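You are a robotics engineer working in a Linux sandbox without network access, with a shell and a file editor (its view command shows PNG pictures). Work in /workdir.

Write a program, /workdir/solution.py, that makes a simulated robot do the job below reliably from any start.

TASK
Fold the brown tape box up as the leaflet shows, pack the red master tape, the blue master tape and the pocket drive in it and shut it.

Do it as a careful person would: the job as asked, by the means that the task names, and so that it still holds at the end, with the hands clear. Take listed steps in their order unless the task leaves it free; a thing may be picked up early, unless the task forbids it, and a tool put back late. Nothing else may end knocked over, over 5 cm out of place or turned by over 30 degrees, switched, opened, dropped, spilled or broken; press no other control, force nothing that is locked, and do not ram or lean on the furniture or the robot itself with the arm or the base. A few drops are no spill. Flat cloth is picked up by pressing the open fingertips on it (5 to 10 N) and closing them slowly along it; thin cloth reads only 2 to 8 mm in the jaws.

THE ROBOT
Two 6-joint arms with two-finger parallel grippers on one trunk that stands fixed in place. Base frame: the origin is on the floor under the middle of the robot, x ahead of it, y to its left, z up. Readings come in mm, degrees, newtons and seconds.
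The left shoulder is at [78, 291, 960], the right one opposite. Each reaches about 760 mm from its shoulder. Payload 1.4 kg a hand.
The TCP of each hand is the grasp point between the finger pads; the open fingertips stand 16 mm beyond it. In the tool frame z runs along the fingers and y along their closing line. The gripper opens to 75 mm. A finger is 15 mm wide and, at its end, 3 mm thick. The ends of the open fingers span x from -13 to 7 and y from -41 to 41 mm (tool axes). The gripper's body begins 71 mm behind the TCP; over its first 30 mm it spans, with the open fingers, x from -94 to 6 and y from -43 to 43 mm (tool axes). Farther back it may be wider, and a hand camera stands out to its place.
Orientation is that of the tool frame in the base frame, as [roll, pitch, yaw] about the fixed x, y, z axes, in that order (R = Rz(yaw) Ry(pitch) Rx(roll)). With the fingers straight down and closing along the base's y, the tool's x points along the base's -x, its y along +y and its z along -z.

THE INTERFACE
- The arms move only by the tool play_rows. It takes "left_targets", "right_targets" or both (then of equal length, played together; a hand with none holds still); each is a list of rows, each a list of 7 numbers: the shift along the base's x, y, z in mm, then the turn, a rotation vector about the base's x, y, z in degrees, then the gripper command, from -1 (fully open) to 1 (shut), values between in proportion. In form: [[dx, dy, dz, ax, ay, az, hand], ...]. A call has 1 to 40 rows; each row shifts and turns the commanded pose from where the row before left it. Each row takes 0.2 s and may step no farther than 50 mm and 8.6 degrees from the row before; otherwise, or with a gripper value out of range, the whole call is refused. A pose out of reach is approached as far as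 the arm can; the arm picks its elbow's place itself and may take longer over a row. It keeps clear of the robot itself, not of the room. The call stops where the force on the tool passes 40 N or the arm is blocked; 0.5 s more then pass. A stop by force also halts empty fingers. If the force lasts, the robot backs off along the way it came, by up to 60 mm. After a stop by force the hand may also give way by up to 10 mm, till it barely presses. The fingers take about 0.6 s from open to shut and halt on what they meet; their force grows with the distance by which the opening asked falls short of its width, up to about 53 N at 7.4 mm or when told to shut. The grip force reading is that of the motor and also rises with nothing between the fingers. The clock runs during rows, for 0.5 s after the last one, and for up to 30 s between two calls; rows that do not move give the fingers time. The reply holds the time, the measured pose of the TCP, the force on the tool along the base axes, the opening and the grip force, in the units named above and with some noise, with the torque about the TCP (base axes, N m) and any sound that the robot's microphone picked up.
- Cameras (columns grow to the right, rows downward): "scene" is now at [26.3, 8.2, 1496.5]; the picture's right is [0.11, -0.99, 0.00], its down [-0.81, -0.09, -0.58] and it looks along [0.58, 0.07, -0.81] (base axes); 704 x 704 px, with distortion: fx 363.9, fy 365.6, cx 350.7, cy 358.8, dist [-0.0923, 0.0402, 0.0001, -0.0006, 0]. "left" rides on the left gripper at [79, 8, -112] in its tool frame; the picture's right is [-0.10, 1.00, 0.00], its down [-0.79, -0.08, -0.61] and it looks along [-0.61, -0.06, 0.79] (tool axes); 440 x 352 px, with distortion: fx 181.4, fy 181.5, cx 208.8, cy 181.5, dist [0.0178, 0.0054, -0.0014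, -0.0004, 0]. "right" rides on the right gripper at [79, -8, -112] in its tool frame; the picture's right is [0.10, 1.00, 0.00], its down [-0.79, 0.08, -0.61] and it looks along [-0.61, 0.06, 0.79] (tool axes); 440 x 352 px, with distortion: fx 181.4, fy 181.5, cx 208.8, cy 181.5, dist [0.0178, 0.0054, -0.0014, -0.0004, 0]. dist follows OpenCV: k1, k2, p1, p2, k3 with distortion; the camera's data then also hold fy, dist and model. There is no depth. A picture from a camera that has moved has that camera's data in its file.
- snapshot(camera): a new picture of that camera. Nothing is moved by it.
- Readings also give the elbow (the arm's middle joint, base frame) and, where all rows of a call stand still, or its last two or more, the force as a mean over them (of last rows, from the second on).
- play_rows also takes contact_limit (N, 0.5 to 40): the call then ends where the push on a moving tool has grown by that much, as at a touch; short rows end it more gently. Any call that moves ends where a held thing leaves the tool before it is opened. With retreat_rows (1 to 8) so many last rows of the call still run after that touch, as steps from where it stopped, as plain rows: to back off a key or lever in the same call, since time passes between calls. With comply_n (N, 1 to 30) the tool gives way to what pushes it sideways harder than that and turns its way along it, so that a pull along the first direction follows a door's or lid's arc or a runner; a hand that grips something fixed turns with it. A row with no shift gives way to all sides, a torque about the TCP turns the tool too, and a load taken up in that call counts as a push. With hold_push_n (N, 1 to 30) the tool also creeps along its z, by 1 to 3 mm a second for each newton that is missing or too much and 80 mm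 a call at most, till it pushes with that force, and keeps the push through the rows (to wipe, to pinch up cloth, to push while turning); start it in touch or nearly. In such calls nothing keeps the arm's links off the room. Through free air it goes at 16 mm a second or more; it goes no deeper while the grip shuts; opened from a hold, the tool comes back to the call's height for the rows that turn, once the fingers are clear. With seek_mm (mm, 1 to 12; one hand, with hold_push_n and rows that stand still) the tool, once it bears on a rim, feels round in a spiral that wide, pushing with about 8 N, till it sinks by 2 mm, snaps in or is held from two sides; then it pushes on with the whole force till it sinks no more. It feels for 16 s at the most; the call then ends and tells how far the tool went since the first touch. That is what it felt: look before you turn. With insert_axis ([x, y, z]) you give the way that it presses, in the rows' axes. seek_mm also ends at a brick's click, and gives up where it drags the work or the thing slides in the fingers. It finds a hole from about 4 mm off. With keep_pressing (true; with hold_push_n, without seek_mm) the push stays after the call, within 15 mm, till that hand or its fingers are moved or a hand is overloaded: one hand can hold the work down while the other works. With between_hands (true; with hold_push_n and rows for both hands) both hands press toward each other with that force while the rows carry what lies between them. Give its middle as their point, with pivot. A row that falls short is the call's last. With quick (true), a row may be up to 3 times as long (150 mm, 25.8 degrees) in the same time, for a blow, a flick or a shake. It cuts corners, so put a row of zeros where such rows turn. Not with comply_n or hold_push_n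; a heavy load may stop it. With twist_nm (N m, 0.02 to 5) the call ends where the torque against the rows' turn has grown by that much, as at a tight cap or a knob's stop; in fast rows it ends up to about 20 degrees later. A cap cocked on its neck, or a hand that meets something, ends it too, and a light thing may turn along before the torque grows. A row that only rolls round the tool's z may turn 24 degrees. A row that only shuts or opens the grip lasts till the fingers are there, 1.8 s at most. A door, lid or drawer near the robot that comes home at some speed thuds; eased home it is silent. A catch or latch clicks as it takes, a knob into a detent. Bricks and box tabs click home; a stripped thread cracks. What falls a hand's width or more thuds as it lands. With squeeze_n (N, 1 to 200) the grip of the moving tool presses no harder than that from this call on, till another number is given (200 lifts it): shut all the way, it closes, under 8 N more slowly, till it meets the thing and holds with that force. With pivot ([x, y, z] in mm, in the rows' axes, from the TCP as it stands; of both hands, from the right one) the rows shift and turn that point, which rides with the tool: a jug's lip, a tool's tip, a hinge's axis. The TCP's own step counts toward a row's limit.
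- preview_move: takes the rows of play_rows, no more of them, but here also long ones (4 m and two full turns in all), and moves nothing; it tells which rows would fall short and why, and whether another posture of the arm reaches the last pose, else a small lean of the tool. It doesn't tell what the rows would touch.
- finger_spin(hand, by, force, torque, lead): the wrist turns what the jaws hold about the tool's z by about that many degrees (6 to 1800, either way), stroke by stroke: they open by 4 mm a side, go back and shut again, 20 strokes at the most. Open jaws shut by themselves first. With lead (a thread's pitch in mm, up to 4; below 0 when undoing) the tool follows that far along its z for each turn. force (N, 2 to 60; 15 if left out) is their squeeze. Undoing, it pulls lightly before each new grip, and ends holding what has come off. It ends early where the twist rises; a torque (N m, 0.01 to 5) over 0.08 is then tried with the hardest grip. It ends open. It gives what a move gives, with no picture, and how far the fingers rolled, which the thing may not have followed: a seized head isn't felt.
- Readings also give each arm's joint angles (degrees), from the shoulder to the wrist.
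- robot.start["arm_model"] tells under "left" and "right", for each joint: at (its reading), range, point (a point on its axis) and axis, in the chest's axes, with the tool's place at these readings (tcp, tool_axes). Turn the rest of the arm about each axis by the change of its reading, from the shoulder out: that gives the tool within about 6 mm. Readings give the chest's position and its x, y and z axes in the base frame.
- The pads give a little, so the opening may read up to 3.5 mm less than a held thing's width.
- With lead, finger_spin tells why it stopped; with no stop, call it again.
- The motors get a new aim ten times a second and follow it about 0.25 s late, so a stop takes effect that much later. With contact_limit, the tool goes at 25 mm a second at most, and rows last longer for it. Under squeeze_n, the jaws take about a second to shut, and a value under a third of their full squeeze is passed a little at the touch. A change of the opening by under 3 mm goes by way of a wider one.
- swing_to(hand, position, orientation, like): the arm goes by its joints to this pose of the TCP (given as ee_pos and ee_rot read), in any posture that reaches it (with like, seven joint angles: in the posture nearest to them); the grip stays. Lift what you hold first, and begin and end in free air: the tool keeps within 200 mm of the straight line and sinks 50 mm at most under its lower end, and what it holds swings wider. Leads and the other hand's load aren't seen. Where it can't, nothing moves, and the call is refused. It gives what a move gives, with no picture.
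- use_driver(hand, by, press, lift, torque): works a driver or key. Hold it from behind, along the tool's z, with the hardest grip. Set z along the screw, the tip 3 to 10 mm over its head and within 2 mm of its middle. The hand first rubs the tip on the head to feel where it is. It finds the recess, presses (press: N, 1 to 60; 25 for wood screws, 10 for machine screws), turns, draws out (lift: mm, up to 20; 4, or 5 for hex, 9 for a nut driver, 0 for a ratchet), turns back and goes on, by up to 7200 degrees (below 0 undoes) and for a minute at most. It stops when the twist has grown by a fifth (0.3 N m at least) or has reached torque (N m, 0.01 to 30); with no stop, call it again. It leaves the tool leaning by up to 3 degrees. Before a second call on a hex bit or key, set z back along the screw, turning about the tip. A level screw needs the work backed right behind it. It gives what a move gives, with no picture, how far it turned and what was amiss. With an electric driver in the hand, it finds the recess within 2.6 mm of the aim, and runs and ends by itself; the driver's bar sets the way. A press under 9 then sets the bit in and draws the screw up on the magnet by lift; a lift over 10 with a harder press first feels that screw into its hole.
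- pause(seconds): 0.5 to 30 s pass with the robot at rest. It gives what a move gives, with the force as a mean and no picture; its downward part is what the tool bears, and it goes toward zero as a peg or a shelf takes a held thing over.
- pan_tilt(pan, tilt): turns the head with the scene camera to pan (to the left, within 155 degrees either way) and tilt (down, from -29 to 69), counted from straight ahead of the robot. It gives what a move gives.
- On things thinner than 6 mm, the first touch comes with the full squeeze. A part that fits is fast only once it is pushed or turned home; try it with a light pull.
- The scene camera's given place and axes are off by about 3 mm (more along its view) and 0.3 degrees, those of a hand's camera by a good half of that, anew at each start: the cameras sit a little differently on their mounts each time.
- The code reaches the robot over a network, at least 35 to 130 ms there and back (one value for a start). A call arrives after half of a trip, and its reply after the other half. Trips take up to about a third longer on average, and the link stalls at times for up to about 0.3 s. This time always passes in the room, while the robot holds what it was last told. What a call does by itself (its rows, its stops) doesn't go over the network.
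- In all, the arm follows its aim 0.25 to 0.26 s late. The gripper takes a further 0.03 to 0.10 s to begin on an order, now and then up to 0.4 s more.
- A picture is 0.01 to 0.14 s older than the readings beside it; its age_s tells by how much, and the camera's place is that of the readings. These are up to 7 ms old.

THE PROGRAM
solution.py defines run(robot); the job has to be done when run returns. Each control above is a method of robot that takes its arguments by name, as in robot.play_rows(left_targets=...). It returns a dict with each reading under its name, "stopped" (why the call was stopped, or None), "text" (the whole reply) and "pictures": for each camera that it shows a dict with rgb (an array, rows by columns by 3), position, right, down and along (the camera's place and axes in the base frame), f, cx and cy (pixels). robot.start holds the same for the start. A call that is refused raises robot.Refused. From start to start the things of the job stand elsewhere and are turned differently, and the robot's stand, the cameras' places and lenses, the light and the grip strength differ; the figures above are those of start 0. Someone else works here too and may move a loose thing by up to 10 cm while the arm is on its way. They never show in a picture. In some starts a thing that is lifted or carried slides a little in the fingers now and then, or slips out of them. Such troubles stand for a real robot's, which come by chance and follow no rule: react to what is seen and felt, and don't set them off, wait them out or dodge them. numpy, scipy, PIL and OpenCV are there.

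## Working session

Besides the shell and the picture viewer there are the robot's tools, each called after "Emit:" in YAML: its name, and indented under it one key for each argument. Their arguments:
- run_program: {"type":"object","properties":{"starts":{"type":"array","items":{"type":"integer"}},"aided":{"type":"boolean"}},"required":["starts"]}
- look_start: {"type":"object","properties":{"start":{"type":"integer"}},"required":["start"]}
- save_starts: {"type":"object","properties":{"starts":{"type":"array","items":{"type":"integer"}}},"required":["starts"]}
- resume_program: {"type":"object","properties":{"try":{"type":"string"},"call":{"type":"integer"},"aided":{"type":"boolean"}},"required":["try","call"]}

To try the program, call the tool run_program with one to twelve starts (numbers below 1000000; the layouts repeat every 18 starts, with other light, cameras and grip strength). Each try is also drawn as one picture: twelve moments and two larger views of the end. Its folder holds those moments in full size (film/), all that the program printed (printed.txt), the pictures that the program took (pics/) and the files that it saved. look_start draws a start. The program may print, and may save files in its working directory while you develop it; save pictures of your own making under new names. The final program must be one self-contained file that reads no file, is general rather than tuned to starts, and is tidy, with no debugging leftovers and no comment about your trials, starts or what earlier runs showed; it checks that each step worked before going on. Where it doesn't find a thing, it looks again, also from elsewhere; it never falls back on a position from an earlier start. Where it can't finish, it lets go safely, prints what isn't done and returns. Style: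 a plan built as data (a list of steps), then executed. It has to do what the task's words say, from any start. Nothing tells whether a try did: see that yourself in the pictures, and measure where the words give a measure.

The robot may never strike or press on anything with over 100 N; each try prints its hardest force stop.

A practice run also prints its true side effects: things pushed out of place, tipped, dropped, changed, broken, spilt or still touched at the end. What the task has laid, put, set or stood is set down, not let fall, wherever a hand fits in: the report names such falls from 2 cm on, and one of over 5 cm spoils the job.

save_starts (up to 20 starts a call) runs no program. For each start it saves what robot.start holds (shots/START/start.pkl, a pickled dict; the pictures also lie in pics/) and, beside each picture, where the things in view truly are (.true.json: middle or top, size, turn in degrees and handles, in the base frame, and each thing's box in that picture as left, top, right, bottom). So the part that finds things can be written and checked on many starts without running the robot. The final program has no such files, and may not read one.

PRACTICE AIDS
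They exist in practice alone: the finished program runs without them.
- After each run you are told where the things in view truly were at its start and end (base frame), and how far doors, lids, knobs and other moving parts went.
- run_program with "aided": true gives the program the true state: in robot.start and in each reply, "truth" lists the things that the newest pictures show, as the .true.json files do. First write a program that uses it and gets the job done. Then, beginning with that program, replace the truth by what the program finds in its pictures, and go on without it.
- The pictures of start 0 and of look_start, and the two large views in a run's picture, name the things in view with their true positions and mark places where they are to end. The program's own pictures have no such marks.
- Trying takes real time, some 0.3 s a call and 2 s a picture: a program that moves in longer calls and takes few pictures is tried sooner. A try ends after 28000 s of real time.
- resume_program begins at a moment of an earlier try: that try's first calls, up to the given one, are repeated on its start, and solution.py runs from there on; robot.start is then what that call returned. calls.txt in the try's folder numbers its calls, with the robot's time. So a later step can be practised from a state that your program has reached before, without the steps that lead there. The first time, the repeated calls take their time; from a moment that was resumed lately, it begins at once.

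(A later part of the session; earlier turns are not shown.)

```bash
cd /workdir; cat src/p5_job.py src/p6_fold.py
```

```text
# ---------------------------------------------------------------- what is known of the scene

class Job:
    """The robot, and where the box and the things are."""

    def __init__(self, robot):
        self.rig = Rig(robot)
        self.eyes = Eyes(self.rig)
        self.items, self.packed, self.desk_edge = {}, [], None

    @property
    def box(self):
        return self.eyes.box

    def overview(self):
        """Finds the box with the head's camera, the hands out of the way."""
        self.rig.park(*HANDS)
        for amount in (0.3, 1.0):
            view = self.eyes.take("scene")
            self.eyes.doubt(amount)
            found = self.eyes.locate(view)
            check(self, view, found, 'overview')  # DEV
            if found:
                return view
        raise Trouble("the box is not to be seen")

    def find_items(self):
        """Finds the things that are not yet packed."""
        names = [name for name in ITEMS if name not in self.packed]
        view = self.overview()
        for name, (_, pose) in self.eyes.match(view, names, vec(500, -170), 380, 2.5, np.arange(0, 180, 6.0)).items():
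            score, self.items[name] = self.eyes.refine(view, name, pose)
            check_item(self, view, name, score, self.items[name])  # DEV
            if score < 0.3:
                raise Trouble("the %s is not to be seen" % name)

    def look(self, camera, crease=None, candidates=(None,)):
        """Brings the box's pose and the arm's errors up to date with a camera's picture."""
        view = self.eyes.take(camera)
        for amount in (0.12, 1.0):
            self.eyes.doubt(amount)
            found = self.eyes.fit(view, crease, candidates)
            check(self, view, found, crease or '')  # DEV
            if found:
                return
        raise Trouble("the box is not where it was")

    def approach(self, hand, aim, crease=None, candidates=(None,), height=75.0, cameras=None):
        """Takes a hand to the goal that aim gives, and looks, until the box is seen where it was taken to be."""
        for _ in range(3):
            goal = aim()
            self.rig.travel(height, **{hand: goal})
            for camera in cameras or [hand]:
                self.look(camera, crease, candidates)
            if np.linalg.norm(aim().place - goal.place) < 15:
                return
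        raise Trouble("the box does not keep still")

    def station(self, purpose):
        """The pose of the box at which the hands reach what they have to, with the box well on the desk."""
        if purpose == "folding":
            return vec(max(402, self.desk_edge + 60), 128, 12 if self.desk_edge < 175 else 6 if self.desk_edge < 275 else 0)
        return vec(max(400, self.desk_edge + 70), 15, 0)


def survey(job):
    """Finds the desk, the box and the things, and learns the arms' errors from the hands' views of the blank."""
    job.desk_edge = job.eyes.desk_edge(job.overview())
    say('desk', job.desk_edge)  # DEV
    for height, spin in ((140, 0), (100, 80)):
        job.rig.travel(**{hand: Goal(vec(340, y, TABLE + height), rz(-side_of(hand) * spin) @ DOWN, OPEN)
                          for hand, y in (("left", 230), ("right", -70))})
        for hand in HANDS:
            job.look(hand)
    job.find_items()


# ---------------------------------------------------------------- pressing and sliding

def press_down(goal, force):
    """Sinks gently from above a goal and builds up a push."""
    return [goal.but(place=goal.place + 12 * Z, pace=16.0), goal.but(pace=6.0), goal.but(force=-force * Z, rows=4)]


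def lift_off(rig, hand, height=30.0):
    goal = rig.goal[hand].eased()
    rig.go(hand, goal, goal.but(place=goal.place + 8 * Z, rows=1), goal.but(place=goal.place + height * Z, rows=1, pace=25.0))


def slide(rig, hand, goal, shift, push, grip):
    """Presses the fingertips on a flat thing and drags it along; grip is the share of the push that friction takes."""
    pulling = goal.but(force=push * (grip * unit(shift) - Z), rows=2)
    end = pulling.but(place=goal.place + shift, pace=12.0)
    rig.go(hand, *press_down(goal, push), pulling, end, end.but(rows=2))
    rig.go(hand, end.but(place=vec(*rig.where(hand, goal.point)[:2], goal.place[2]), force=-push * Z, rows=2))
    lift_off(rig, hand)


def hold_down(job, hand, y, push, lean):
    """Presses the shut fingertips on the box, the hand leaning away from the other one."""
    goal = lambda height: Goal(job.box.at(0, y, height), job.box.axes @ rx(-side_of(hand) * lean) @ DOWN, 0)
    job.approach(hand, lambda: goal(70))
    job.rig.go(hand, *press_down(goal(1), push))


def shift_box(job, pose):
    """Takes the box by a standing wall and slides it to a pose."""
    rig, eyes = job.rig, job.eyes

    def way(grip):
        _, x, y, spin = grip
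        start = eyes.pose
        count = int(max(2, np.linalg.norm(pose[:2] - start[:2]) / 40, abs(pose[2] - start[2]) / 6))
        return [Goal(frame.at(x, y, 30), frame.axes @ rz(spin) @ DOWN, 0, pace=16.0)
                for frame in map(on_table, np.linspace(start, pose, count + 1))]
    grips = [("right", 0, -94, 0), ("left", 0, -94, 0)] * int(eyes.angle("inner wall") > 60)
    grips += [(hand, side * 92, y, spin) for side, name in ((1, "far side"), (-1, "near side")) if eyes.angle(name) > 70
              for hand in HANDS for y in (30, 0, 55, -40) for spin in (-90, 90)]
    for _ in range(4):
        if np.all(np.abs(eyes.pose - pose) < (9, 14, 3.5)):
            return
        usable = [grip for grip in grips if all(rig.reaches(grip[0], goal, 8) and goal.place[0] > 255 for goal in way(grip))]
        if not usable:
            drag_box(job, pose)
            continue
        hand, first = usable[0][0], lambda: way(usable[0])[0]
        over = lambda: first().but(place=first().place + 45 * Z, opening=40)
        job.approach(hand, over)
        path = way(usable[0])
        rig.go(hand, over(), path[0].but(opening=40))
        rig.go(hand, path[0], path[0].but(rows=3), *path[1:], path[-1].but(rows=2))
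        rig.go(hand, path[-1].but(opening=40, rows=2), path[-1].but(opening=40, place=path[-1].place + 45 * Z))
        eyes.moved(pose, 6.0)
        job.overview()
    raise Trouble("the box would not slide into place")


def drag_box(job, pose):
    """Presses on the base and drags the box some way toward a pose."""
    rig = job.rig

    def goal(height):
        spot = job.box.at(0, 55, height)
        outward = atan2d(*(spot - shoulder("left"))[1::-1])
        leaning = [Goal(spot, rz(outward) @ ry(-lean) @ rz(-90) @ DOWN, 0) for lean in (0, 10, 20, 30, 40)]
        return next((goal for goal in leaning if rig.reaches("left", goal, 25)), leaning[-1])
    job.approach("left", lambda: goal(70))
    shift = on_table(pose).at(0, 55) - job.box.at(0, 55)
    slide(rig, "left", goal(1), shift * min(1.0, 130 / np.linalg.norm(shift)), 7.0, 0.55)
    job.eyes.moved(spread=30.0)
    job.overview()


def bring_box(job, purpose):
    shift_box(job, job.station(purpose))


# ---------------------------------------------------------------- folding panels up

PUSH, SEAT = 20.0, 15.0
FIRST_SQUEEZES = (11.0, 15.0, 13.0, 19.0)
PINCHES = {"far side": ((91.5, 10, 0), 51.5, -90), "near side": ((-91.5, -10, 180), 51.5, -90),
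           "far wing": ((86.5, 255, 0), 43.5, -90), "near wing": ((-86.5, 255, 180), 43.5, -90),
           "flap": ((-35, 331, 90), 40.0, 0)}


class Pinch:
    """Folds a panel with one hand: one fingertip presses the card inside the crease, the other takes the panel's edge."""

    def __init__(self, job, crease):
        self.job, self.rig, self.hand = job, job.rig, "left"
        self.spot, self.span, self.spin = PINCHES[crease]
        self.lean = None

    def goal(self, inset, tilt, width, order, push=0.0, inward=0.0, outer=0.0, height=0.0, **timing):
        """The inner fingertip stands inset from the crease; the hand leans inward by tilt."""
        frame, upright = self.job.box.child(*self.spot), self.job.box.axes @ rz(self.spin) @ DOWN
        out, along = frame.axes[:, 0], frame.axes[:, 1]
        tips = [fingertip(side * np.sign(upright[:, 1] @ out), width) for side in (-1, 1)]
        return Goal(frame.at(-inset, 0, height), turn(-tilt * along) @ upright, order, tips[0],
                    [(tips[0], -push * Z - inward * out), (tips[1], -outer * Z)], **timing)

    def lookout(self, angle):
        """From where the hand's camera tells best how steep the panel stands."""
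        return self.goal(15 if angle < 55 else 60, 0, OPEN, OPEN, height=72)

    def possible(self):
        """Whether the arm reaches the panel where the box now lies; settles how far the hand will lean."""
        reaches = lambda inset, tilt: self.rig.reaches(self.hand, self.goal(inset, tilt, OPEN, OPEN), 10)
        self.lean = next((lean for lean in (35.0, 32.0, 29.0) if reaches(18, lean) and reaches(60, lean)), None)
        return bool(self.lean) and reaches(18, -3) and self.goal(18, -3, OPEN, OPEN).about(TIP).place[0] > 280

    def width_for(self, inset, bend, tilt):
        """The opening at which the outer finger holds the panel at an angle, by its edge or, farther on, by its face."""
        if bend <= 90 + tilt:
            return self.span * cosd(bend - tilt) + inset * cosd(tilt) + 1.5 * sind(bend - 2 * tilt)
        return (inset * sind(bend) + 1.5 * cosd(bend) + 1.5) / sind(bend - tilt)

    def stroke(self, angle, final, squeeze):
        """Bends a panel on from its set angle, to final degrees if it stands steep enough; gives the angle aimed at."""
        rig, hand = self.rig, self.hand
        inset = min(60.0, OPEN - 5 - self.span * cosd(angle))
        seat = self.goal(inset, -3, OPEN, OPEN)
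        rig.go(hand, seat.but(place=seat.place + 72 * Z), seat.but(place=seat.place + 9 * Z, pace=16.0), seat.but(pace=5.0),
               self.goal(inset, -3, OPEN, OPEN, SEAT, outer=4.0 * (angle < 8), rows=3), squeeze=200)
        if angle < 55:
            tilt, bend = self.lift(angle, inset, squeeze)
            bends = np.linspace(bend + 5, min(final, 132), 3) if bend - tilt > 58 else []
        else:
            tilt, bends = self.lean, np.r_[np.linspace(angle + 10, 75 + self.lean, 5), np.linspace(90 + self.lean, final, 4)]
        way = []
        for bend in bends:
            lean = np.clip(bend - 65, 0, self.lean)
            width = min(rig.width(hand), self.width_for(inset, bend, lean))
            way.append(self.goal(inset, lean, width, width - 1, PUSH, 3, pace=12.0))
        if way:
            rig.goal[hand] = rig.goal[hand].but(opening=rig.width(hand) - 1)
            rig.go(hand, *way, way[-1].but(rows=10 if angle < 55 else 24), squeeze=25 if angle < 55 else 200)
            say('  over %.0f' % way[-1].opening, rig.width(hand), REC.angles())  # DEV
        self.leave(inset, tilt)
        return bend

    def lift(self, angle, inset, squeeze):
        """Squeezes a low panel's edge lightly and raises it by leaning the hand; gives the lean and the panel's angle."""
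        rig, hand, way = self.rig, self.hand, []
        tilt = 26.0 if angle < 2.5 else self.lean
        for lean in np.linspace(-3, tilt, 2 + int(tilt / 8)):
            bend = lean + np.degrees(np.arcsin(min(0.96, sind(angle) + inset / self.span * sind(lean))))
            width = self.width_for(inset, bend, lean)
            way.append(self.goal(inset, lean, width, max(22, width - 20), PUSH, 4, pace=12.0 if angle < 2.5 else 8.0))
        shut = self.goal(inset, -3, inset + self.span * cosd(angle), way[0].opening, SEAT, 2, 3.0 * (angle < 8))
        rig.goal[hand] = rig.goal[hand].but(opening=shut.opening)
        rig.go(hand, shut.but(rows=3), shut.but(rows=1), squeeze=11)
        w0 = rig.width(hand)  # DEV
        rig.go(hand, way[0].but(rows=2), *way[1:], way[-1].but(rows=1 if angle < 12 else 4), squeeze=squeeze if angle < 8 else 9)
        say('  lift from %.0f S%d: w %.0f>%.0f (%.0f) want %.0f' % (angle, squeeze, w0, rig.width(hand), width, bend), REC.angles())  # DEV
        return tilt, bend

    def leave(self, inset, tilt):
        """Opens the jaws as the hand comes upright, so that the panel springs back freely."""
        width = self.rig.width(self.hand)
        self.rig.goal[self.hand] = self.goal(inset, tilt, width, width, PUSH * 0.8)
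        self.rig.go(self.hand, self.goal(inset, tilt / 2, OPEN, OPEN, PUSH / 2, rows=4, pace=16.0),
                    self.goal(inset, 0, OPEN, OPEN, rows=2, pace=16.0), self.goal(inset, -3, OPEN, OPEN, height=9),
                    self.goal(inset, -3, OPEN, OPEN, height=72), squeeze=200)


def fold_panel(job, crease, target, final):
    """Bends a panel over, stroke by stroke and in the end to final degrees, until it stays at an angle when let go."""
    pinch, eyes = Pinch(job, crease), job.eyes
    bend, full_strokes = 0.0, 0
    for count in range(20):
        before = max(0.0, eyes.angle(crease))
        candidates = np.arange(min(before, 85), max(before, 0.66 * bend - 6) + 6, 9.0)
        job.approach(pinch.hand, lambda: pinch.lookout(candidates[-1]), crease, candidates, cameras=("scene", pinch.hand))
        angle = max(0.0, eyes.angle(crease))
        if angle >= target - 3 * max(0, full_strokes - 1):
            return
        if not pinch.possible():
            raise Trouble("the %s is out of reach" % crease)
        try:
            bend = pinch.stroke(angle, final + 4 * min(2, full_strokes), FIRST_SQUEEZES[count % 4])
            full_strokes += angle >= 55
        except Stopped as error:
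            say('  stopped', str(error)[20:70], REC.angles())  # DEV
            bend = angle + 50
        eyes.moved()
    raise Trouble("the %s does not stay up" % crease)


def fold_first_side(job):
    """Folds up whichever side the hand can work on, dragging the blank nearer if it reaches neither."""
    for _ in range(6):
        for crease in sorted(("near side", "far side"), key=lambda side: -round(job.eyes.angle(side) / 20)):
            if Pinch(job, crease).possible():
                return fold_panel(job, crease, 83, 152)
        drag_box(job, job.station("folding") + vec(20, 30, 0))
    raise Trouble("the sides are out of reach")


def fold_second_side(job):
    bring_box(job, "folding")
    fold_panel(job, min(("near side", "far side"), key=job.eyes.angle), 83, 152)


def fold_lid_panel(job, crease, target, final, purpose):
    bring_box(job, purpose)
    fold_panel(job, crease, target, final)


def fold_ears(job):
    bring_box(job, "folding")
    hold_down(job, "right", -185, 12, 35)
    for end, which in ((1, "back"), (-1, "front")):
        for side, where in ((1, "far"), (-1, "near")):
            fold_ear(job, "%s %s ear" % (where, which), side, end)
    lift_off(job.rig, "right", 50)


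def fold_ear(job, crease, side, end, target=131.0):
    """Grips an ear and turns it round its crease; side and end are the signs of its x and y."""
    rig, hand = job.rig, "left"
    sense, arm = side * end, 46.0 if side > 0 else 28.0

    def goal(angle, opening, height=28.0):
        place = vec(side * 92, end * 93.5, height) + rz(sense * angle) @ Y * end * arm
        return Goal(job.box.at(*place), job.box.axes @ rz(sense * (angle - 90)) @ DOWN, opening, pace=16.0)
    start = job.eyes.angle(crease) - 4
    if start > 60:
        return
    first = next((angle for angle in np.arange(start, 90, 3.0) if rig.reaches(hand, goal(angle, 0))), None)
    if first is None:
        raise Trouble("the %s is out of reach" % crease)
    wide = min(OPEN, 36 + first - start)
    job.approach(hand, lambda: goal(first, wide, 72))
    rig.go(hand, goal(first, wide, 72), goal(first, wide))
    rig.go(hand, goal(first, 0).but(rows=3), *[goal(angle, 0) for angle in np.linspace(first, target, 15)], goal(target, 0).but(rows=14))
    say('  ear %.0f' % first, rig.width(hand), REC.angles())  # DEV
    rig.go(hand, *[goal(angle, 0) for angle in np.linspace(target, 88, 5)[1:]], goal(84, 26).but(rows=2), goal(84, 26, 72).but(pace=25.0))
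    job.eyes.folded(crease, 76, 5.0)
    job.eyes.moved(spread=2.0)


# ---------------------------------------------------------------- the front wall

FLEX = 0.3      # mm that a fingertip gives way for each newton, unseen by the readings


def follow(job, hand, goals, gain=0.15, most=8.0, sideways=1.0):
    """Goes through goals one call at a time and adds force where the hand lags behind."""
    rig, extra = job.rig, np.zeros(3)
    for goal in goals:
        for _ in range(3):
            rig.go(hand, goal.but(force=goal.force + extra))
            lag = (goal.place + FLEX * (goal.force + extra) - rig.where(hand, goal.point)) * vec(sideways, sideways, 1)
            tell(job, hand, 'f%s' % (job.box.axes.T @ extra)[1:].round())  # DEV
            extra = np.clip(extra + gain * lag, -most, most)
            if np.linalg.norm(lag) < 7:
                break


def fold_front(job):
    bring_box(job, "folding")
    raise_front(job)
    hold_down(job, "left", 20, 22, 20)
    roll_front(job)
    lift_off(job.rig, "left", 70)
    for crease in ("front wall", "wall top", "inner wall", "near front ear", "far front ear"):
        job.eyes.folded(crease, 90, 1.5)
    job.overview()


def raise_front(job):
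    """The left hand lifts the box by an ear so that the right one gets under the inner wall."""
    rig = job.rig
    grip = lambda height, opening, roll=0: Goal(job.box.at(-64, -95.5, height), job.box.axes @ ry(roll) @ DOWN, opening)
    under = lambda y, z: Goal(job.box.at(-10, y, z), job.box.axes @ rx(52) @ DOWN, 0, pace=16.0)
    job.approach("right", lambda: under(-222, 60))
    job.approach("left", lambda: grip(72, 36))
    rig.move(left=[grip(28, 36), grip(28, 0).but(rows=3), grip(56, 0, 9).but(pace=10.0)], right=[under(-222, 6)])
    tell(job, 'left', 'lifted')  # DEV
    rig.go("right", under(-188, 6))
    tell(job, 'right', 'under')  # DEV
    rig.go("left", grip(44, 0, 5).but(pace=8.0), grip(44, 30, 5).but(rows=2), grip(84, 30))
    job.eyes.folded("front wall", 4, 5.0)
    job.eyes.moved()


def roll_front(job):
    rig, box = job.rig, job.box

    def pushing(hinge, lever, angle, lean, width, force, slant=0.0):
        """The inner fingertip on the outer face of a wall that points along angle from the hinge."""
        along, normal = vec(0, -cosd(angle), sind(angle)), vec(0, sind(angle), cosd(angle))
        point = fingertip(1, width + 3)
        push = force * vec(0, sind(angle + slant), cosd(angle + slant))
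        return Goal(box.at(*(vec(-10, *hinge) + lever * along - 3 * normal)), box.axes @ rx(lean) @ DOWN, width, point,
                    [(point, box.axes @ push)], pace=12.0)
    low, top = (-97, 1.5), (-94.5, 54)
    rig.go("right", *[pushing(low, 90, angle, lean, 0, 3) for angle, lean in ((8, 52), (20, 52), (32, 48), (44, 42))])
    tell(job, 'right', 'lift')  # DEV
    rig.go("right", *[pushing(low, 92, angle, 35, width, 3) for angle, width in ((56, 10), (68, 30), (80, 50), (92, 62))])
    tell(job, 'right', 'up')  # DEV
    follow(job, "right", [pushing(top, 42, angle, lean, 62, 6.5, slant) for angle, lean, slant in
                          ((115, 30, 0), (135, 24, 10), (155, 18, 20), (172, 12, 8), (188, 7, -8))], sideways=0.5)
    REC.snapshot(camera='scene')  # DEV

    def closing(angle, push):
        width = 9.5 + 39 * -cosd(angle) + 3 * (angle < 260)
        outer, inner = fingertip(-1, width), fingertip(1, width)
        return Goal(box.at(-10, -99.5 - 2 * (angle < 240), 52.5 + 39 * sind(angle)), box.axes @ DOWN, width, outer, [(inner, -push * Z)], pace=8.0)
    follow(job, "right", [closing(angle, push) for angle, push in ((200, 10), (212, 10), (225, 9), (240, 7), (255, 5))], sideways=0.0)
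    rig.go("right", closing(270, 2).but(opening=0, rows=3), closing(270, 2).but(opening=0, rows=4))
    tell(job, 'right', 'shut')  # DEV
    loose = closing(270, 0).about(TIP).but(opening=26, rows=3)
    rig.go("right", loose, loose.but(place=loose.place + 70 * Z, pace=25.0, rows=1))
    tell(job, 'right', 'off')  # DEV
```

```bash
cd /workdir; cat src/p7_items.py src/p8_lid.py src/p9_plan.py src/zz_dev.py dev/lib.py dev/mk.sh dev/dry.py; cat /tmp/t8.py
```

```text
# ---------------------------------------------------------------- the things to pack

GRIP_HEIGHT = 6.0
SPARE_SPOTS = [vec(x, y) for x in range(300, 470, 20) for y in range(-230, -500, -20)]


def grasp_of(job, name):
    """The grasp of a thing from above that the right hand can take, if any."""
    x, y, yaw = job.items[name]
    grasps = [Goal(vec(x, y, TABLE + GRIP_HEIGHT), rz(wrap(yaw, 180) + spin) @ DOWN, OPEN) for spin in (0, -180, 180)]
    return next((goal for goal in grasps if x > 265 and job.rig.reaches("right", goal, 8)), None)


def spare_spot(job, name):
    """A free place on the desk, well within the right hand's reach."""
    others = [pose[:2] for other, pose in job.items.items() if other != name and other not in job.packed]

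    def merit(spot):
        room = min([np.linalg.norm(spot - other) for other in others] + [125, 50 + gap_to_box(job, spot)])
        return room - 0.08 * np.linalg.norm(spot - job.items[name][:2])
    return max((spot for spot in SPARE_SPOTS if spot[0] > job.desk_edge + 65), key=merit)


def gap_to_box(job, spot):
    """How far a spot lies outside the flat blank's bounds."""
    x, y, _ = job.box.local(vec(*spot[:2], TABLE))
    return np.hypot(max(abs(x) - 143, 0), max(-208 - y, y - 371, 0))


def in_the_way(job, name):
    x, y, _ = job.items[name]
    return gap_to_box(job, (x, y)) < 62 or (y > -175 and abs(x - job.station("folding")[0]) < 215)


def sight(job, name, goal):
    """Hovers over a thing and looks; says whether it lies where it was taken to be."""
    job.rig.travel(right=goal.but(place=vec(*goal.place[:2], TABLE + 75)))
    view, expected = job.eyes.take("right"), job.items[name]
    score, pose = job.eyes.refine(view, name, expected, 32.0)
    check_item(job, view, name, score, pose)  # DEV
    if score < 0.33:
        job.find_items()
        return False
    job.items[name] = pose
    return np.linalg.norm(pose[:2] - expected[:2]) < 20


def drag_item(job, name):
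    """Presses a fingertip on a thing that is too far or too near to be grasped and draws it toward a free place."""
    def touch():
        spot = vec(*job.items[name][:2], TABLE + THICK)
        if spot[0] < 300:
            return Goal(spot, ry(12) @ DOWN, 0)
        outward = atan2d(*(spot - shoulder("right"))[1::-1])
        leaning = [Goal(spot, rz(outward) @ ry(-lean) @ rz(90) @ DOWN, 0) for lean in range(0, 51, 5)]
        return next((goal for goal in leaning if job.rig.reaches("right", goal, 15)), leaning[-1])
    if sight(job, name, touch().but(opening=OPEN)):
        shift = vec(*(spare_spot(job, name) - job.items[name][:2]), 0)
        job.rig.go("right", touch().but(place=touch().place + 35 * Z, rows=3))
        slide(job.rig, "right", touch(), shift * min(1.0, 240 / np.linalg.norm(shift)), 6.0, 0.3)
        job.find_items()


def pick_up(job, name):
    """Grasps a thing and lifts it a little; says whether that was done."""
    rig, grasp = job.rig, grasp_of(job, name)
    if grasp is None:
        drag_item(job, name)
        return False
    grasp = sight(job, name, grasp) and grasp_of(job, name)
    if not grasp:
        return False
    rig.go("right", grasp.but(place=grasp.place + 30 * Z), grasp.but(pace=10.0), grasp.but(rows=1))
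    shut = grasp.but(opening=0)
    rig.go("right", shut, shut.but(rows=4))
    tell(job, 'right', 'grasp')  # DEV
    if abs(rig.width("right") - ITEMS[name][1] + 1) > 5:
        rig.go("right", grasp.but(rows=3), grasp.but(place=grasp.place + 40 * Z))
        job.find_items()
        return False
    rig.go("right", shut.but(place=grasp.place + 24 * Z, pace=10.0))
    return True


def set_down(job, name, goal):
    rig, loose = job.rig, goal.but(opening=ITEMS[name][1] + 7)
    rig.go("right", goal.but(place=goal.place + 10 * Z, pace=14.0), goal.but(pace=6.0), goal.but(force=-1.0 * Z, rows=2))
    tell(job, 'right', 'put')  # DEV
    rig.go("right", loose.but(rows=3), loose.but(place=goal.place + 66 * Z, pace=14.0))


def clear_desk(job):
    """Puts the things that lie on the blank, or where it will be worked on, aside."""
    for _ in range(12):
        names = [name for name in ITEMS if in_the_way(job, name)]
        if not names:
            return
        name = min(names, key=lambda name: job.items[name][0])
        if pick_up(job, name):
            goal = Goal(vec(*spare_spot(job, name), TABLE + GRIP_HEIGHT), DOWN, 0)
            job.rig.travel(30.0, right=goal.but(place=goal.place + 24 * Z))
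            set_down(job, name, goal)
            job.find_items()
    raise Trouble("the things could not be put aside")


def pack(job, name, x, y, spin):
    """Lays a thing at its place in the box."""
    bring_box(job, "packing")
    job.find_items()
    if not any(pick_up(job, name) for _ in range(8)):
        raise Trouble("the %s could not be picked up" % name)
    put = lambda height: Goal(job.box.at(x, y, height), job.box.axes @ rz(spin) @ DOWN, 0)
    job.approach("right", lambda: put(74), height=74.0)
    job.rig.go("right", put(74))
    set_down(job, name, put(CARD + GRIP_HEIGHT))
    job.packed.append(name)
    job.eyes.moved(spread=2.0)


# ---------------------------------------------------------------- the lid

def shut_lid(job):
    rig = job.rig
    bring_box(job, "packing")
    hold = lambda height: Goal(job.box.at(0, -94, height), job.box.axes @ rx(40) @ DOWN, 0)
    job.approach("right", lambda: hold(90))
    rig.go("right", *press_down(hold(54), 7))

    def by_flap(angle, opening, height=20.0):
        return Goal(job.box.at(*(vec(-20, 96, 1.5) + rx(angle) @ vec(0, 232, height))), job.box.axes @ rx(angle + 8) @ DOWN, opening, pace=20.0)
    job.approach("left", lambda: by_flap(0, 30, 65))
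    box = job.box
    rig.go("left", by_flap(0, 30), by_flap(0, 0).but(rows=3), *[by_flap(angle, 0) for angle in (10, 20, 30, 42)], by_flap(42, 0).but(rows=12))
    tell(job, 'left', 'flap up')  # DEV
    rig.go("left", *[by_flap(angle, 0) for angle in (30, 18)], by_flap(18, 30).but(rows=2), by_flap(18, 30, 65))
    tell(job, 'left', 'flap off')  # DEV

    def pushing(hinge, lever, angle, lean, force, gap=0.0):
        along, normal = vec(0, cosd(angle), sind(angle)), vec(0, -sind(angle), cosd(angle))
        return Goal(box.at(*(vec(-10, *hinge) + lever * along - (4 + gap) * normal)), box.axes @ rx(-lean) @ DOWN, 0, TIP,
                    [(TIP, force * box.axes @ normal)], pace=25.0)
    low, top = (96, 1.5), (96, 52.5)
    rig.go("left", pushing(low, 270, 28, 50, 0), pushing(low, 265, 7, 60, 0), pushing(low, 205, 8, 60, 0))
    tell(job, 'left', 'under')  # DEV
    rig.go("left", *[pushing(low, 205, angle, lean, 1) for angle, lean in ((20, 60), (35, 60), (50, 55), (65, 50), (80, 45), (92, 40))])
    tell(job, 'left', 'up')  # DEV
    rig.go("left", *[pushing(top, 155, angle, lean, 1.5) for angle, lean in ((105, 35), (120, 30), (135, 22))])
    tell(job, 'left', '135'); REC.snapshot(camera='scene')  # DEV
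    lift_off(rig, "right", 15)
    rig.go("right", hold(80).but(place=box.at(0, -160, 80)))
    for angle in (150, 160, 167, 174, 180):
        rig.go("left", pushing(top, 155, angle, (180 - angle) / 2, 2))
        tell(job, 'left', 'down')  # DEV
    for force in (6, 12, 20):
        rig.go("left", pushing(top, 155, 180, 0, force).but(rows=4))
        tell(job, 'left', 'press')  # DEV
    REC.snapshot(camera='right')  # DEV
    lift_off(rig, "left", 60)
    tell(job, 'left', 'off')  # DEV
    for crease in ("back wall", "lid"):
        job.eyes.folded(crease, 90, 2.0)
    job.overview()


# ---------------------------------------------------------------- the plan

PLAN = [
    ("find the box and the things", survey),
    ("put the things aside", clear_desk),
    ("fold up one side", fold_first_side),
    ("fold up the other side", fold_second_side),
    ("fold in the ears", fold_ears),
    ("roll and lock the front wall", fold_front),
    ("fold up the far wing", fold_lid_panel, "far wing", 90, 154, "folding"),
    ("fold up the near wing", fold_lid_panel, "near wing", 90, 154, "packing"),
    ("fold up the flap", fold_lid_panel, "flap", 96, 160, "packing"),
    ("pack the pocket drive", pack, "pocket drive", 0, 46, 0),
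    ("pack the red tape", pack, "red tape", 36, -32, 90),
    ("pack the blue tape", pack, "blue tape", -36, -32, 90),
    ("shut the lid", shut_lid),
]
ATTEMPTS = 3


def attempt(job, action, arguments):
    """Does one step; after a trouble it clears the hands, looks anew and tries again. Gives the last trouble, if any."""
    trouble = None
    for _ in range(ATTEMPTS):
        try:
            if trouble:
                job.rig.back_off()
                job.overview()
            action(job, *arguments)
            return None
        except (Trouble, job.rig.robot.Refused) as error:
            trouble = error
            print("trouble:", error)
            say('TROUBLE', str(error)[:150], REC.angles())  # DEV
    return trouble


def run(robot):
    job = Job(robot)
    globals()['JOB'] = job  # DEV
    for index, (title, action, *arguments) in enumerate(PLAN):
        say('=====', title, 't=%.0f' % job.rig.reading['time'], REC.angles())  # DEV
        trouble = attempt(job, action, arguments)
        if trouble:
            job.rig.back_off()
            print("Not done: %s (%s)." % ("; ".join(step[0] for step in PLAN[index:]), trouble))
            return
    print("The box is folded, packed and shut.")


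# ================================================================ DEV
import pickle, time, os, glob, traceback
np.set_printoptions(suppress=True, precision=1, linewidth=220)
CAL={'left':vec(0.04,0.14,0.42,2.73,0.65,1.93,0.03,0.23,0.31,22.4,.6,2.7),'right':vec(-0.15,-0.11,-0.79,1.62,0.16,1.13,0.03,0.25,0.72,8.9,.4,2.1)}
NAMES={'right side':'far side','left side':'near side','right front ear':'far front ear','left front ear':'near front ear','right back ear':'far back ear','left back ear':'near back ear','right lid wing':'far wing','left lid wing':'near wing','lid flap':'flap'}
SHORT={'far side':'fS','near side':'nS','far front ear':'fFE','near front ear':'nFE','far back ear':'fBE','near back ear':'nBE','far wing':'fW','near wing':'nW','flap':'fl','front wall':'FW','wall top':'WT','inner wall':'IW','back wall':'BW','lid':'lid'}
class Rec:
    def __init__(s,r,n0=0):
        s._r=r; s.start=r.start; s.Refused=r.Refused; s.n0=n0; s.log=[('start',{},{k:v for k,v in r.start.items() if k!='pictures'})]; s.f=open('log.txt','w'); s.truth={}; s.told={}; s.views=[]; s.items=[]; s.fresh=set(); s.see(r.start)
    def see(s,o):
        T=o.get('truth') or []
        if T: s.fresh=set(); s.items=[t for t in T if 'box' not in t['name']] or s.items
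        for t in T:
            n=t['name'].replace('brown tape box','').strip(); n=NAMES.get(n,n); s.truth[n]=t; s.fresh.add(n)
    def __getattr__(s,n):
        def f(**k):
            t0=time.time(); o=getattr(s._r,n)(**k); o['wall']=time.time()-t0; s.log.append((n,k,{a:b for a,b in o.items() if a!='pictures'})); s.see(o); return o
        return f
    def n(s): return s.n0+len(s.log)-1
    def p(s,*a): print('#%d'%s.n(),*a,file=s.f,flush=True)
    def save(s): s.p('wall %.0f'%sum(l[2].get('wall',0) for l in s.log),'sim',max(l[2].get('time') or 0 for l in s.log)); pickle.dump(s.log,open('log.pkl','wb')); DRY or pickle.dump(s.views,open('views.pkl','wb'))
    def angles(s):
        b=s.truth.get('')
        if not b or 'centre' not in b: return ''
        
        t='box(%d,%d,%d)%d/%d '%(*b['centre'][:2],b['centre'][2]-751,b['yaw'],b['tilt']);old,s.lastbox=s.__dict__.get('lastbox'),t
        return (t if t!=old else '')+' '.join('%s=%.0f'%(SHORT[k],t['now']) for k,t in s.truth.items() if k in s.fresh and s.news(k,t))
    def news(s,k,t):
        if abs(t.get('now',0)-s.told.get(k,0))<1.5: return False
        s.told[k]=t.get('now',0);return True
REC=None
try: RUN=int(os.path.basename(os.getcwd())[:3]);START=int(os.getcwd().split('start')[-1])
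except ValueError: RUN=START=0
def say(*a): REC.p(*a)
def tell(job,hand,tag='',frame=None):
    rig=job.rig;f=frame or job.box;g=rig.goal[hand]
    say(tag,hand[0],'want',f.local(g.place).round().astype(int),'is',f.local(rig.where(hand,g.point)).round().astype(int),'F',(f.axes.T@rig.force(hand)).round().astype(int),'w%.0f'%rig.width(hand),REC.angles(),[l[:60] for l in rig.reading['text'].split('\n') if not l.startswith(('left','right','time','chest','head','stop'))] or '')
DRY=False;OVERRIDE=False;STOP=99
def keep(job,view,**k):
    if not DRY: REC.views.append(dict(n=REC.n(),cam=view.camera,pic=view.picture,joints=view.joints,openings=view.openings,laden=view.laden,state=job.eyes.state.copy(),cov=job.eyes.covariance.astype('f'),truth={n:t['now'] if 'now' in t else (t.get('centre'),t.get('yaw')) for n,t in REC.truth.items()},items=REC.items,**k))
def check(job,view,found,tag):
    E=job.eyes;keep(job,view,found=found,tag=tag);b=REC.truth.get('');L=getattr(E,'last',((0,0),0,0));txt=''
    if b:
        d=E.pose-vec(*b['centre'][:2],b['yaw']);bad={n:t['now'] for n,t in REC.truth.items() if 'now' in t and n in REC.fresh and abs(E.angle(n)-t['now'])>(3 if n==tag else 9)}
        txt='d%s '%d+' '.join('%s:%.0f/%.0f'%(SHORT[n],E.angle(n),a) for n,a in bad.items())
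        if OVERRIDE:
            for n,a in bad.items():
                if abs(E.angle(n)-a)>6 and n!=tag: E.folded(n,a,2.)
    if (tag in CREASES and view.camera!='scene' and (not b or tag in bad)) or not found or (b and (set(bad)-{tag} or np.abs(d).max()>9)) or min(L[0])<.6: say('look',view.camera[0],'' if found else 'FAILED',tag,'%.0f'%E.angle(tag) if tag in CREASES else '','%.2f %.2f s%.0f n%d'%(*L[0],L[1],L[2]),txt)
def check_item(job,view,name,score,pose):
    keep(job,view,item=name,score=score,pose=pose);T=[t for t in REC.items if ('drive' in t['name'])==('drive' in name)];e=''
    if T: t=min(T,key=lambda t:np.hypot(*(pose[:2]-t['centre'][:2])));e=np.r_[pose[:2]-t['centre'][:2],wrap(pose[2]-t['yaw'],180)]
    if view.camera!='scene' or score<.48 or (T and np.abs(e).max()>11): say('item',view.camera[0],name,'%.2f'%score,pose.round(),e)
def safe(f):
    def g(*a,**k):
        try: f(*a,**k)
        except Exception: say('HOOK',traceback.format_exc()[-200:])
    return g
check,check_item,tell=safe(check),safe(check_item),safe(tell)
real_run=run
def run(robot):
    global REC
    REC=Rec(robot);del PLAN[STOP:]
    try: real_run(REC)
    except Exception: say(traceback.format_exc()[-900:])
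    finally: say('END',REC.angles());REC.save()
import pickle,glob,time,json,sys
for f in ('p1_core','p2_rig','p3_box','p4_eyes'): exec(compile(open(f'/workdir/src/{f}.py').read(),f,'exec'))
np.set_printoptions(suppress=True,precision=1,linewidth=200)
class FakeRig(Rig):
    def __init__(s): s.errors={}
    def laden(s,h): return False
def truebox(T):
    b=[t for t in T if t['name']=='brown tape box'];return vec(*b[0]['centre'][:2],b[0]['yaw']) if b else None
def draw(E,v,k=1.5,angles=None):
    im=cv2.resize(((v.rgb/255.)**.7*255).astype('uint8'),None,fx=k,fy=k,interpolation=cv2.INTER_CUBIC);o=E.outline(v,angles)
    for u,s in zip(o.at,o.support()): cv2.circle(im,tuple(((u+.5)*k-.5).round().astype(int)),1,(0,255,0) if s>.5 else (255,0,0),-1)
    cs,_=cv2.findContours(cv2.resize(E.hidden(v),None,fx=k,fy=k),cv2.RETR_LIST,cv2.CHAIN_APPROX_NONE);cv2.drawContours(im,cs,-1,(0,120,255),1)
    return im[::-1,::-1] if v.camera!='scene' else im[int(200*k):int(552*k),int(110*k):int(550*k)]
def sheet(ims,n=4,f='/workdir/pics/a.png'):
    ims=list(ims)+[ims[0]*0]*(-len(ims)%n);cv2.imwrite(f,np.vstack([np.hstack(ims[i:i+n]) for i in range(0,len(ims),n)])[:,:,::-1])
def shot(s):
    st=pickle.load(open(f'/workdir/shots/{s}/start.pkl','rb'));T=json.load(open(glob.glob(f'/workdir/shots/{s}/**/*scene*.true.json',recursive=True)[0]))
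    rig=FakeRig();E=Eyes(rig);rig.reading=st
    return E,View('scene',st['pictures']['scene'],rig),T['things']
def trueitems(T):
    return [t for t in T if 'tape' in t['name'] and 'box' not in t['name'] or 'drive' in t['name']]
def itemerr(T,name,p):
    t=min([t for t in trueitems(T) if ('drive' in t['name'])==('drive' in name)] or [dict(centre=[0,0],yaw=0)],key=lambda t:np.hypot(*(p[:2]-t['centre'][:2])))
    return np.r_[p[:2]-t['centre'][:2],wrap(p[2]-t['yaw'],180)]
def drawitem(E,v,im,n,p,k=1,col=(0,255,0)):
    c=on_table(p).world(np.array([(x*ITEMS[n][0]/2,y*ITEMS[n][1]/2,16) for x,y in((1,1),(1,-1),(-1,-1),(-1,1))]))
    cv2.polylines(im,[np.round((v.pixels(E.camera(v).local(c))+.5)*k-.5).astype(np.int32)],True,col,1)
def replay(d):
    rig=FakeRig();E=Eyes(rig);rig.reading={**{h+'_joint angles':np.insert(d['joints'][h],2,0) for h in HANDS},**{h+'_grip_width':d['openings'][h] for h in HANDS}}
    v=View(d['cam'],d['pic'],rig);v.laden=d['laden'];E.state[:]=d['state'];E.covariance=d['cov'].astype(float);return E,v
def trueangles(E,d): return np.array([d['truth'].get(n,E.angle(n)) for n in CREASES],float)
def views(r,s): return pickle.load(open(glob.glob('/workdir/runs/%03d_start%d'%(r,s))[0]+'/views.pkl','rb'))
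#!/bin/bash
# mk.sh 'python overrides'
cd /workdir/src; cat p[0-9]*.py zz_dev.py > ../solution.py; echo "$1" >> ../solution.py; python3 -m py_compile ../solution.py
import pickle,json,os,sys,types,numpy as np
os.makedirs('/tmp/dry',exist_ok=True);os.chdir('/tmp/dry')
EDGE={9:150,**{s:200 for s in(1,2,8,11,12,14)},4:250,16:250,6:350,17:350}
def one(S):
    M=types.ModuleType('sol');G=M.__dict__
    exec(compile(open('/workdir/solution.py').read(),'solution.py','exec'),G);vec=G['vec']
    T=json.load(open(f'/workdir/shots/{S}/pics/000_scene.true.json'))['things']
    b=[t for t in T if t['name']=='brown tape box'][0];its=sorted([t for t in T if 'box' not in t['name']],key=lambda t:'drive' not in t['name'])
    W=dict(pose=vec(*b['centre'][:2],b['yaw']),items={n:vec(*t['centre'][:2],t['yaw']) for n,t in zip(G['ITEMS'],its)},held=None,ang={});notes=[]
    for n in G['ITEMS']: W['items'].setdefault(n,vec(500,-200,0))
    class Mock:
        class Refused(Exception):pass
        def __init__(s):
            s.start=pickle.load(open(f'/workdir/shots/{S}/start.pkl','rb'))
            s.P={h:list(G['forward'](h,np.array(s.start[h+'_joint angles'])[[0,1,3,4,5,6]])[:2]) for h in('left','right')};s.o=dict(s.start,stopped=None,text='')
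        def play_rows(s,**k):
            o=dict(s.o)
            for h in('left','right'):
                rows=k.get(h+'_targets') or []
                for r in rows:
                    assert len(rows)<=40 and np.linalg.norm(r[:3])<=50 and np.linalg.norm(r[3:6])<=8.6 and abs(r[6])<=1,r
                    s.P[h]=[s.P[h][0]+r[:3],G['turn'](r[3:6])@s.P[h][1]];q,e=G['inverse'](h,*s.P[h])
                    o[h+'_joint angles']=[*q[:2],0,*q[2:]];o[h+'_grip_width']=37.5*(1-r[6])
                    if h=='right' and r[6]==1 and W['held']: o[h+'_grip_width']=G['ITEMS'][W['held']][1]
            o['time']+=.2*max(len(k.get(h+'_targets') or []) for h in('left','right'))+.6;s.o=o;return dict(o)
        def pause(s,seconds):s.o['time']+=seconds;return dict(s.o)
        def pan_tilt(s,**k):return dict(s.o)
        def snapshot(s,camera):return dict(pictures={camera:s.start['pictures'][camera]},time=s.o['time'])
    E=G['Eyes']
    def fit(s,v,crease=None,c=None,**k):
        s.state[:3]=W['pose']
        if crease: s.folded(crease,W['ang'].get(crease,s.angle(crease)))
        return True
    E.fit=E.locate=fit;E.take=lambda s,c:types.SimpleNamespace(camera=c);E.desk_edge=lambda s,v:EDGE.get(S,300)
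    om=E.moved
    def moved(s,pose=None,spread=4):
        if pose is not None: W['pose']=pose.copy()
    E.moved=moved
    E.match=lambda s,v,names,*a,**k:{n:(.6,W['items'][n]) for n in names}
    def refine(s,v,n,*a,**k):
        if v.camera=='right': W['held']=n
        return .6,W['items'][n].copy()
    E.refine=refine
    def wrapf(name,after,holder=None):
        f=getattr(holder,name) if holder else G[name]
        def g(*a,**k): r=f(*a,**k);after(*a,**k);return r
        setattr(holder,name,g) if holder else G.__setitem__(name,g)
    def slid(rig,hand,goal,shift,*a):
        if hand=='left': W['pose'][:2]+=.7*shift[:2];notes.append('dragbox')
        else: W['items'][W['held']][:2]+=shift[:2];notes.append('drag')
        W['held']=None
    def put(job,n,goal,*a): W['items'][n]=vec(*goal.place[:2],0);W['held']=None;notes.append('put')
    def stroked(p,a,f,*_):
        c=[n for n,v in G['PINCHES'].items() if v[0]==p.spot][0];W['ang'][c]=5 if a<2 else 22 if a<15 else 40 if a<30 else 65 if a<55 else 98
        if a<2 and 'side' in c: notes.append(c)
    wrapf('slide',slid);wrapf('set_down',put);wrapf('stroke',stroked,G['Pinch'])
    o_at=G['Rig'].order_for;seen={}
    def order_for(self,hand,goal):
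        r=o_at(self,hand,goal);q=self.wanted[hand];p,R=G['true_pose'](hand,q,self.errors[hand]);e=np.linalg.norm(G['turn_of'](R@goal.axes.T));d=np.linalg.norm(p+R@goal.point-goal.place)
        if (e>3 or d>2) and goal.place[2]<815:
            f=sys._getframe();st=[]
            while f: st.append(f.f_code.co_name);f=f.f_back
            key=[n for n in st if n not in('order_for','move','go','travel','approach','follow','g','<genexpr>')][0]+':'+hand[0];seen[key]=np.maximum(seen.get(key,0),(round(e),round(d)))
        return r
    G['Rig'].order_for=order_for;G['DRY']=True;G['print']=lambda *a,**k:print(*a,**k) if 'file' in k else None
    G['check']=G['check_item']=lambda *a,**k:None
    if os.path.exists('/workdir/dev/dry_more.py'): exec(open('/workdir/dev/dry_more.py').read(),dict(G=G,W=W,E=E))
    G['run'](Mock());t=open('log.txt').read()
    print(S,t[t.index('Traceback'):] if 'Traceback' in t else t.splitlines()[-1].split('sim')[1][:4],*notes,{k:v.tolist() for k,v in seen.items()},*{l.split(' ',1)[1] for l in t.splitlines() if 'TROUBLE' in l})
for S in map(int,sys.argv[1:]) if sys.argv[1:] else range(18): one(S)
exec(open('/workdir/dev/lib.py').read())
ims=[]
for r,s,ns in ((44,14,(42,103)),(44,16,(124,138)),(44,12,(97,105))):
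    for d in views(r,s):
        if d['n'] in ns and 'found' in d:
            E,v=replay(d);im=draw(E,v,1.2);ims.append(np.ascontiguousarray(im[:422,:528]));print(s,d['n'],d['cam'],E.state[3:17].round(),d['truth'][''],E.pose,E.state[53:])
sheet(ims,3)
```

```bash
cd /workdir; sed -n 1,140p dev/old_skills.py
```

```text
# ---------------------------------------------------------------- skills

def press_down(rig, hand, goal, force, loads=None):
    """Sinks gently from above a goal and builds up a push."""
    loaded = Goal(goal.place, goal.axes, goal.opening, goal.point, loads or [(goal.point, -force * Z)], rows=4)
    return [goal.but(place=goal.place + 12 * Z, pace=16.0), goal.but(pace=6.0), loaded]


def lift_off(rig, hand, height=30.0):
    goal = rig.goal[hand].eased()
    return [goal, goal.but(place=goal.place + 8 * Z, rows=1), goal.but(place=goal.place + height * Z, rows=1)]


def slide(rig, hand, goal, shift, push, grip):
    """Presses the fingertips on a flat thing and drags it along; grip is the share of the push that friction takes."""
    rig.travel(**{hand: goal.but(place=goal.place + 35 * Z)})
    pulling = goal.but(force=push * (grip * unit(shift) - Z), rows=2)
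    end = pulling.but(place=goal.place + shift, pace=12.0)
    rig.go(hand, *press_down(rig, hand, goal, push), pulling, end, end.but(rows=2))
    tell(JOB, hand, 'slide')
    here = rig.where(hand, goal.point)
    rig.go(hand, end.but(place=vec(*here[:2], goal.place[2]), force=-push * Z, rows=2))
    rig.go(hand, *lift_off(rig, hand))


def shift_box(job, hand, spot, spin, pose, height=30.0):
    """Takes the box by a standing wall and slides it to a pose."""
    rig, start = job.rig, job.box.pose.copy()
    count = int(max(2, np.linalg.norm(pose[:2] - start[:2]) / 40, abs(pose[2] - start[2]) / 6))
    frames = [Frame(vec(*p[:2], TABLE), rz(p[2])) for p in np.linspace(start, pose, count + 1)]
    path = [Goal(f.at(*spot, height), f.axes @ rz(spin) @ DOWN, 0, pace=16.0) for f in frames]
    rig.travel(**{hand: path[0].but(place=path[0].place + 40 * Z, opening=40)})
    rig.go(hand, path[0].but(opening=40))
    rig.go(hand, path[0].but(rows=1), path[0].but(rows=3), *path[1:], path[-1].but(rows=2))
    tell(job, hand, 'shift')
    rig.go(hand, path[-1].but(opening=40, rows=2), path[-1].but(opening=40, place=path[-1].place + 45 * Z))


class Pinch:
    """Folds a panel with one hand: one fingertip presses the card inside the crease, the other takes the panel's edge."""

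    def __init__(self, job, hand, crease, span, spin):
        self.job, self.rig, self.hand, self.span = job, job.rig, hand, span
        self.spec = crease, spin
        self.first = 25 if span > 53 else 13

    def aim(self):
        crease, spin = self.spec
        box = self.job.box.frame
        self.frame = box.child(*crease)
        self.upright = box.axes @ rz(spin) @ DOWN
        self.outer = np.sign(self.upright[:, 1] @ self.frame.axes[:, 0])

    def goal(self, inset, tilt, width, order, push=0.0, inward=0.0, outer=0.0, height=0.0, **timing):
        """The inner fingertip stands inset from the crease; the hand leans inward by tilt."""
        out, along = self.frame.axes[:, 0], self.frame.axes[:, 1]
        tips = [fingertip(side * self.outer, width) for side in (-1, 1)]
        return Goal(self.frame.at(-inset, 0, height), turn(-tilt * along) @ self.upright, order, tips[0],
                    [(tips[0], -push * Z - inward * out), (tips[1], -outer * Z)], **timing)

    def seat(self, inset, width, outer=4.0):
        self.rig.go(self.hand, self.goal(inset, -3, width, width, height=9, pace=16.0), self.goal(inset, -3, width, width, pace=5.0),
                    self.goal(inset, -3, width, width, SEAT, outer=outer, rows=4), squeeze=200)

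    def leave(self, inset, tilt):
        """Opens the jaws as the hand comes upright, so that the panel springs back freely."""
        width = self.rig.width(self.hand)
        self.rig.goal[self.hand] = self.goal(inset, tilt, width, width, PUSH * .8)
        self.rig.go(self.hand, self.goal(inset, tilt / 2, OPEN, OPEN, PUSH * .5, rows=4, pace=16.0), self.goal(inset, 0, OPEN, OPEN, 0, rows=2, pace=16.0),
                    self.goal(inset, -3, OPEN, OPEN, height=9))

    def tell(self, tag):
        w = self.rig.width(self.hand)
        say(tag, 'in', self.frame.local(self.rig.where(self.hand, fingertip(-self.outer, w)))[::2], 'out', self.frame.local(self.rig.where(self.hand, fingertip(self.outer, w)))[::2], 'w', w, 'F', (self.frame.axes.T @ self.rig.force(self.hand)).round().astype(int)[::2], REC.angles())

    def width_for(self, inset, bend, tilt):
        """The opening at which the outer finger holds the panel at an angle, by its edge or, farther on, by its face."""
        if bend <= 90 + tilt:
            return self.span * cosd(bend - tilt) + inset * cosd(tilt) + 1.5 * sind(bend - 2 * tilt)
        return (inset * sind(bend) + 1.5 * cosd(bend) + 1.5) / sind(bend - tilt)

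    def close_to(self, inset, bends, lean):
        for bend in bends:
            tilt = np.clip(bend - 65, 0, lean)
            width = min(OPEN, self.width_for(inset, bend, tilt))
            yield self.goal(inset, tilt, width, width - 1, PUSH, 3, pace=12.0)

    def stroke(self, angle, target, lean):
        """Bends a panel on from its set angle, to target degrees if it stands steep enough for that."""
        rig, hand = self.rig, self.hand
        edge = self.span * cosd(angle)
        inset = min(60.0, OPEN - 5 - edge)
        self.seat(inset, OPEN, 4.0 * (angle < 8))
        if angle < 55:
            tilt = self.first if angle < 1.5 else lean
            bend = tilt + np.degrees(np.arcsin(min(1.0, sind(angle) + inset / self.span * sind(tilt))))
            width = self.width_for(inset, bend, tilt)
            shut = self.goal(inset, -3, inset + edge, width - 9, SEAT, 1, 3 * (angle < 8))
            rig.goal[hand] = rig.goal[hand].but(opening=width - 9)
            rig.go(hand, shut.but(rows=3), shut.but(rows=2), squeeze=11)
            self.tell('shut')
            tilted = self.goal(inset, tilt, width, width - 9, PUSH, 3, pace=6.5)
            rig.go(hand, self.goal(inset, -3, inset + edge, width - 9, PUSH, 2, rows=3), tilted, tilted.but(rows=1 if angle < 12 or angle > 30 else 10))
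            self.tell('tilt %.0f %.0f' % (bend, width))
            bends = np.linspace(bend + 8, 125, 3) if bend - tilt > 58 and bend < 115 else []
        else:
            tilt, bends = lean, np.r_[np.linspace(angle + 10, 75 + lean, 5), np.linspace(90 + lean, target, 4)]
        way = list(self.close_to(inset, bends, lean))
        if way:
            rig.goal[hand] = rig.goal[hand].but(opening=rig.width(hand) - 1)
            rig.go(hand, *way, way[-1].but(rows=8 if angle < 55 else 24), squeeze=200 if angle >= 55 else 25)
            self.tell('over %.0f' % way[-1].opening)
        self.leave(inset, tilt)


PUSH, SEAT = 24.0, 15.0


def hold_down(job, hand, y, push=18.0, lean=12.0):
    """Presses the shut fingertips on the box, the hand leaning away from the other one."""
    box = job.box.frame
    goal = Goal(box.at(0, y, 1), box.axes @ rx(-side_of(hand) * lean) @ DOWN, 0)
    job.rig.travel(**{hand: goal.but(place=goal.place + 60 * Z)})
    job.rig.go(hand, *press_down(job.rig, hand, goal, push))


def fold_ear(job, hand, side, end, start, target):
    """Grips an ear and turns it round its crease; side and end are the signs of its x and y."""
    rig, box = job.rig, job.box.frame
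    sense, arm = side * end, 46.0 if side > 0 else 28.0

    def goal(angle, opening, height=28.0):
        place = vec(side * 92, end * 93.5, height) + rz(sense * angle) @ Y * end * arm
        return Goal(box.at(*place), box.axes @ rz(sense * (angle - 90)) @ DOWN, opening, pace=16.0)
    first = next(angle for angle in np.arange(start, 90, 3.0) if rig.reaches(hand, goal(angle, 0)))
    wide = min(OPEN, 36 + first - start)
    rig.travel(**{hand: goal(first, wide, 70)}, height=75.0)
    rig.go(hand, goal(first, wide))
```

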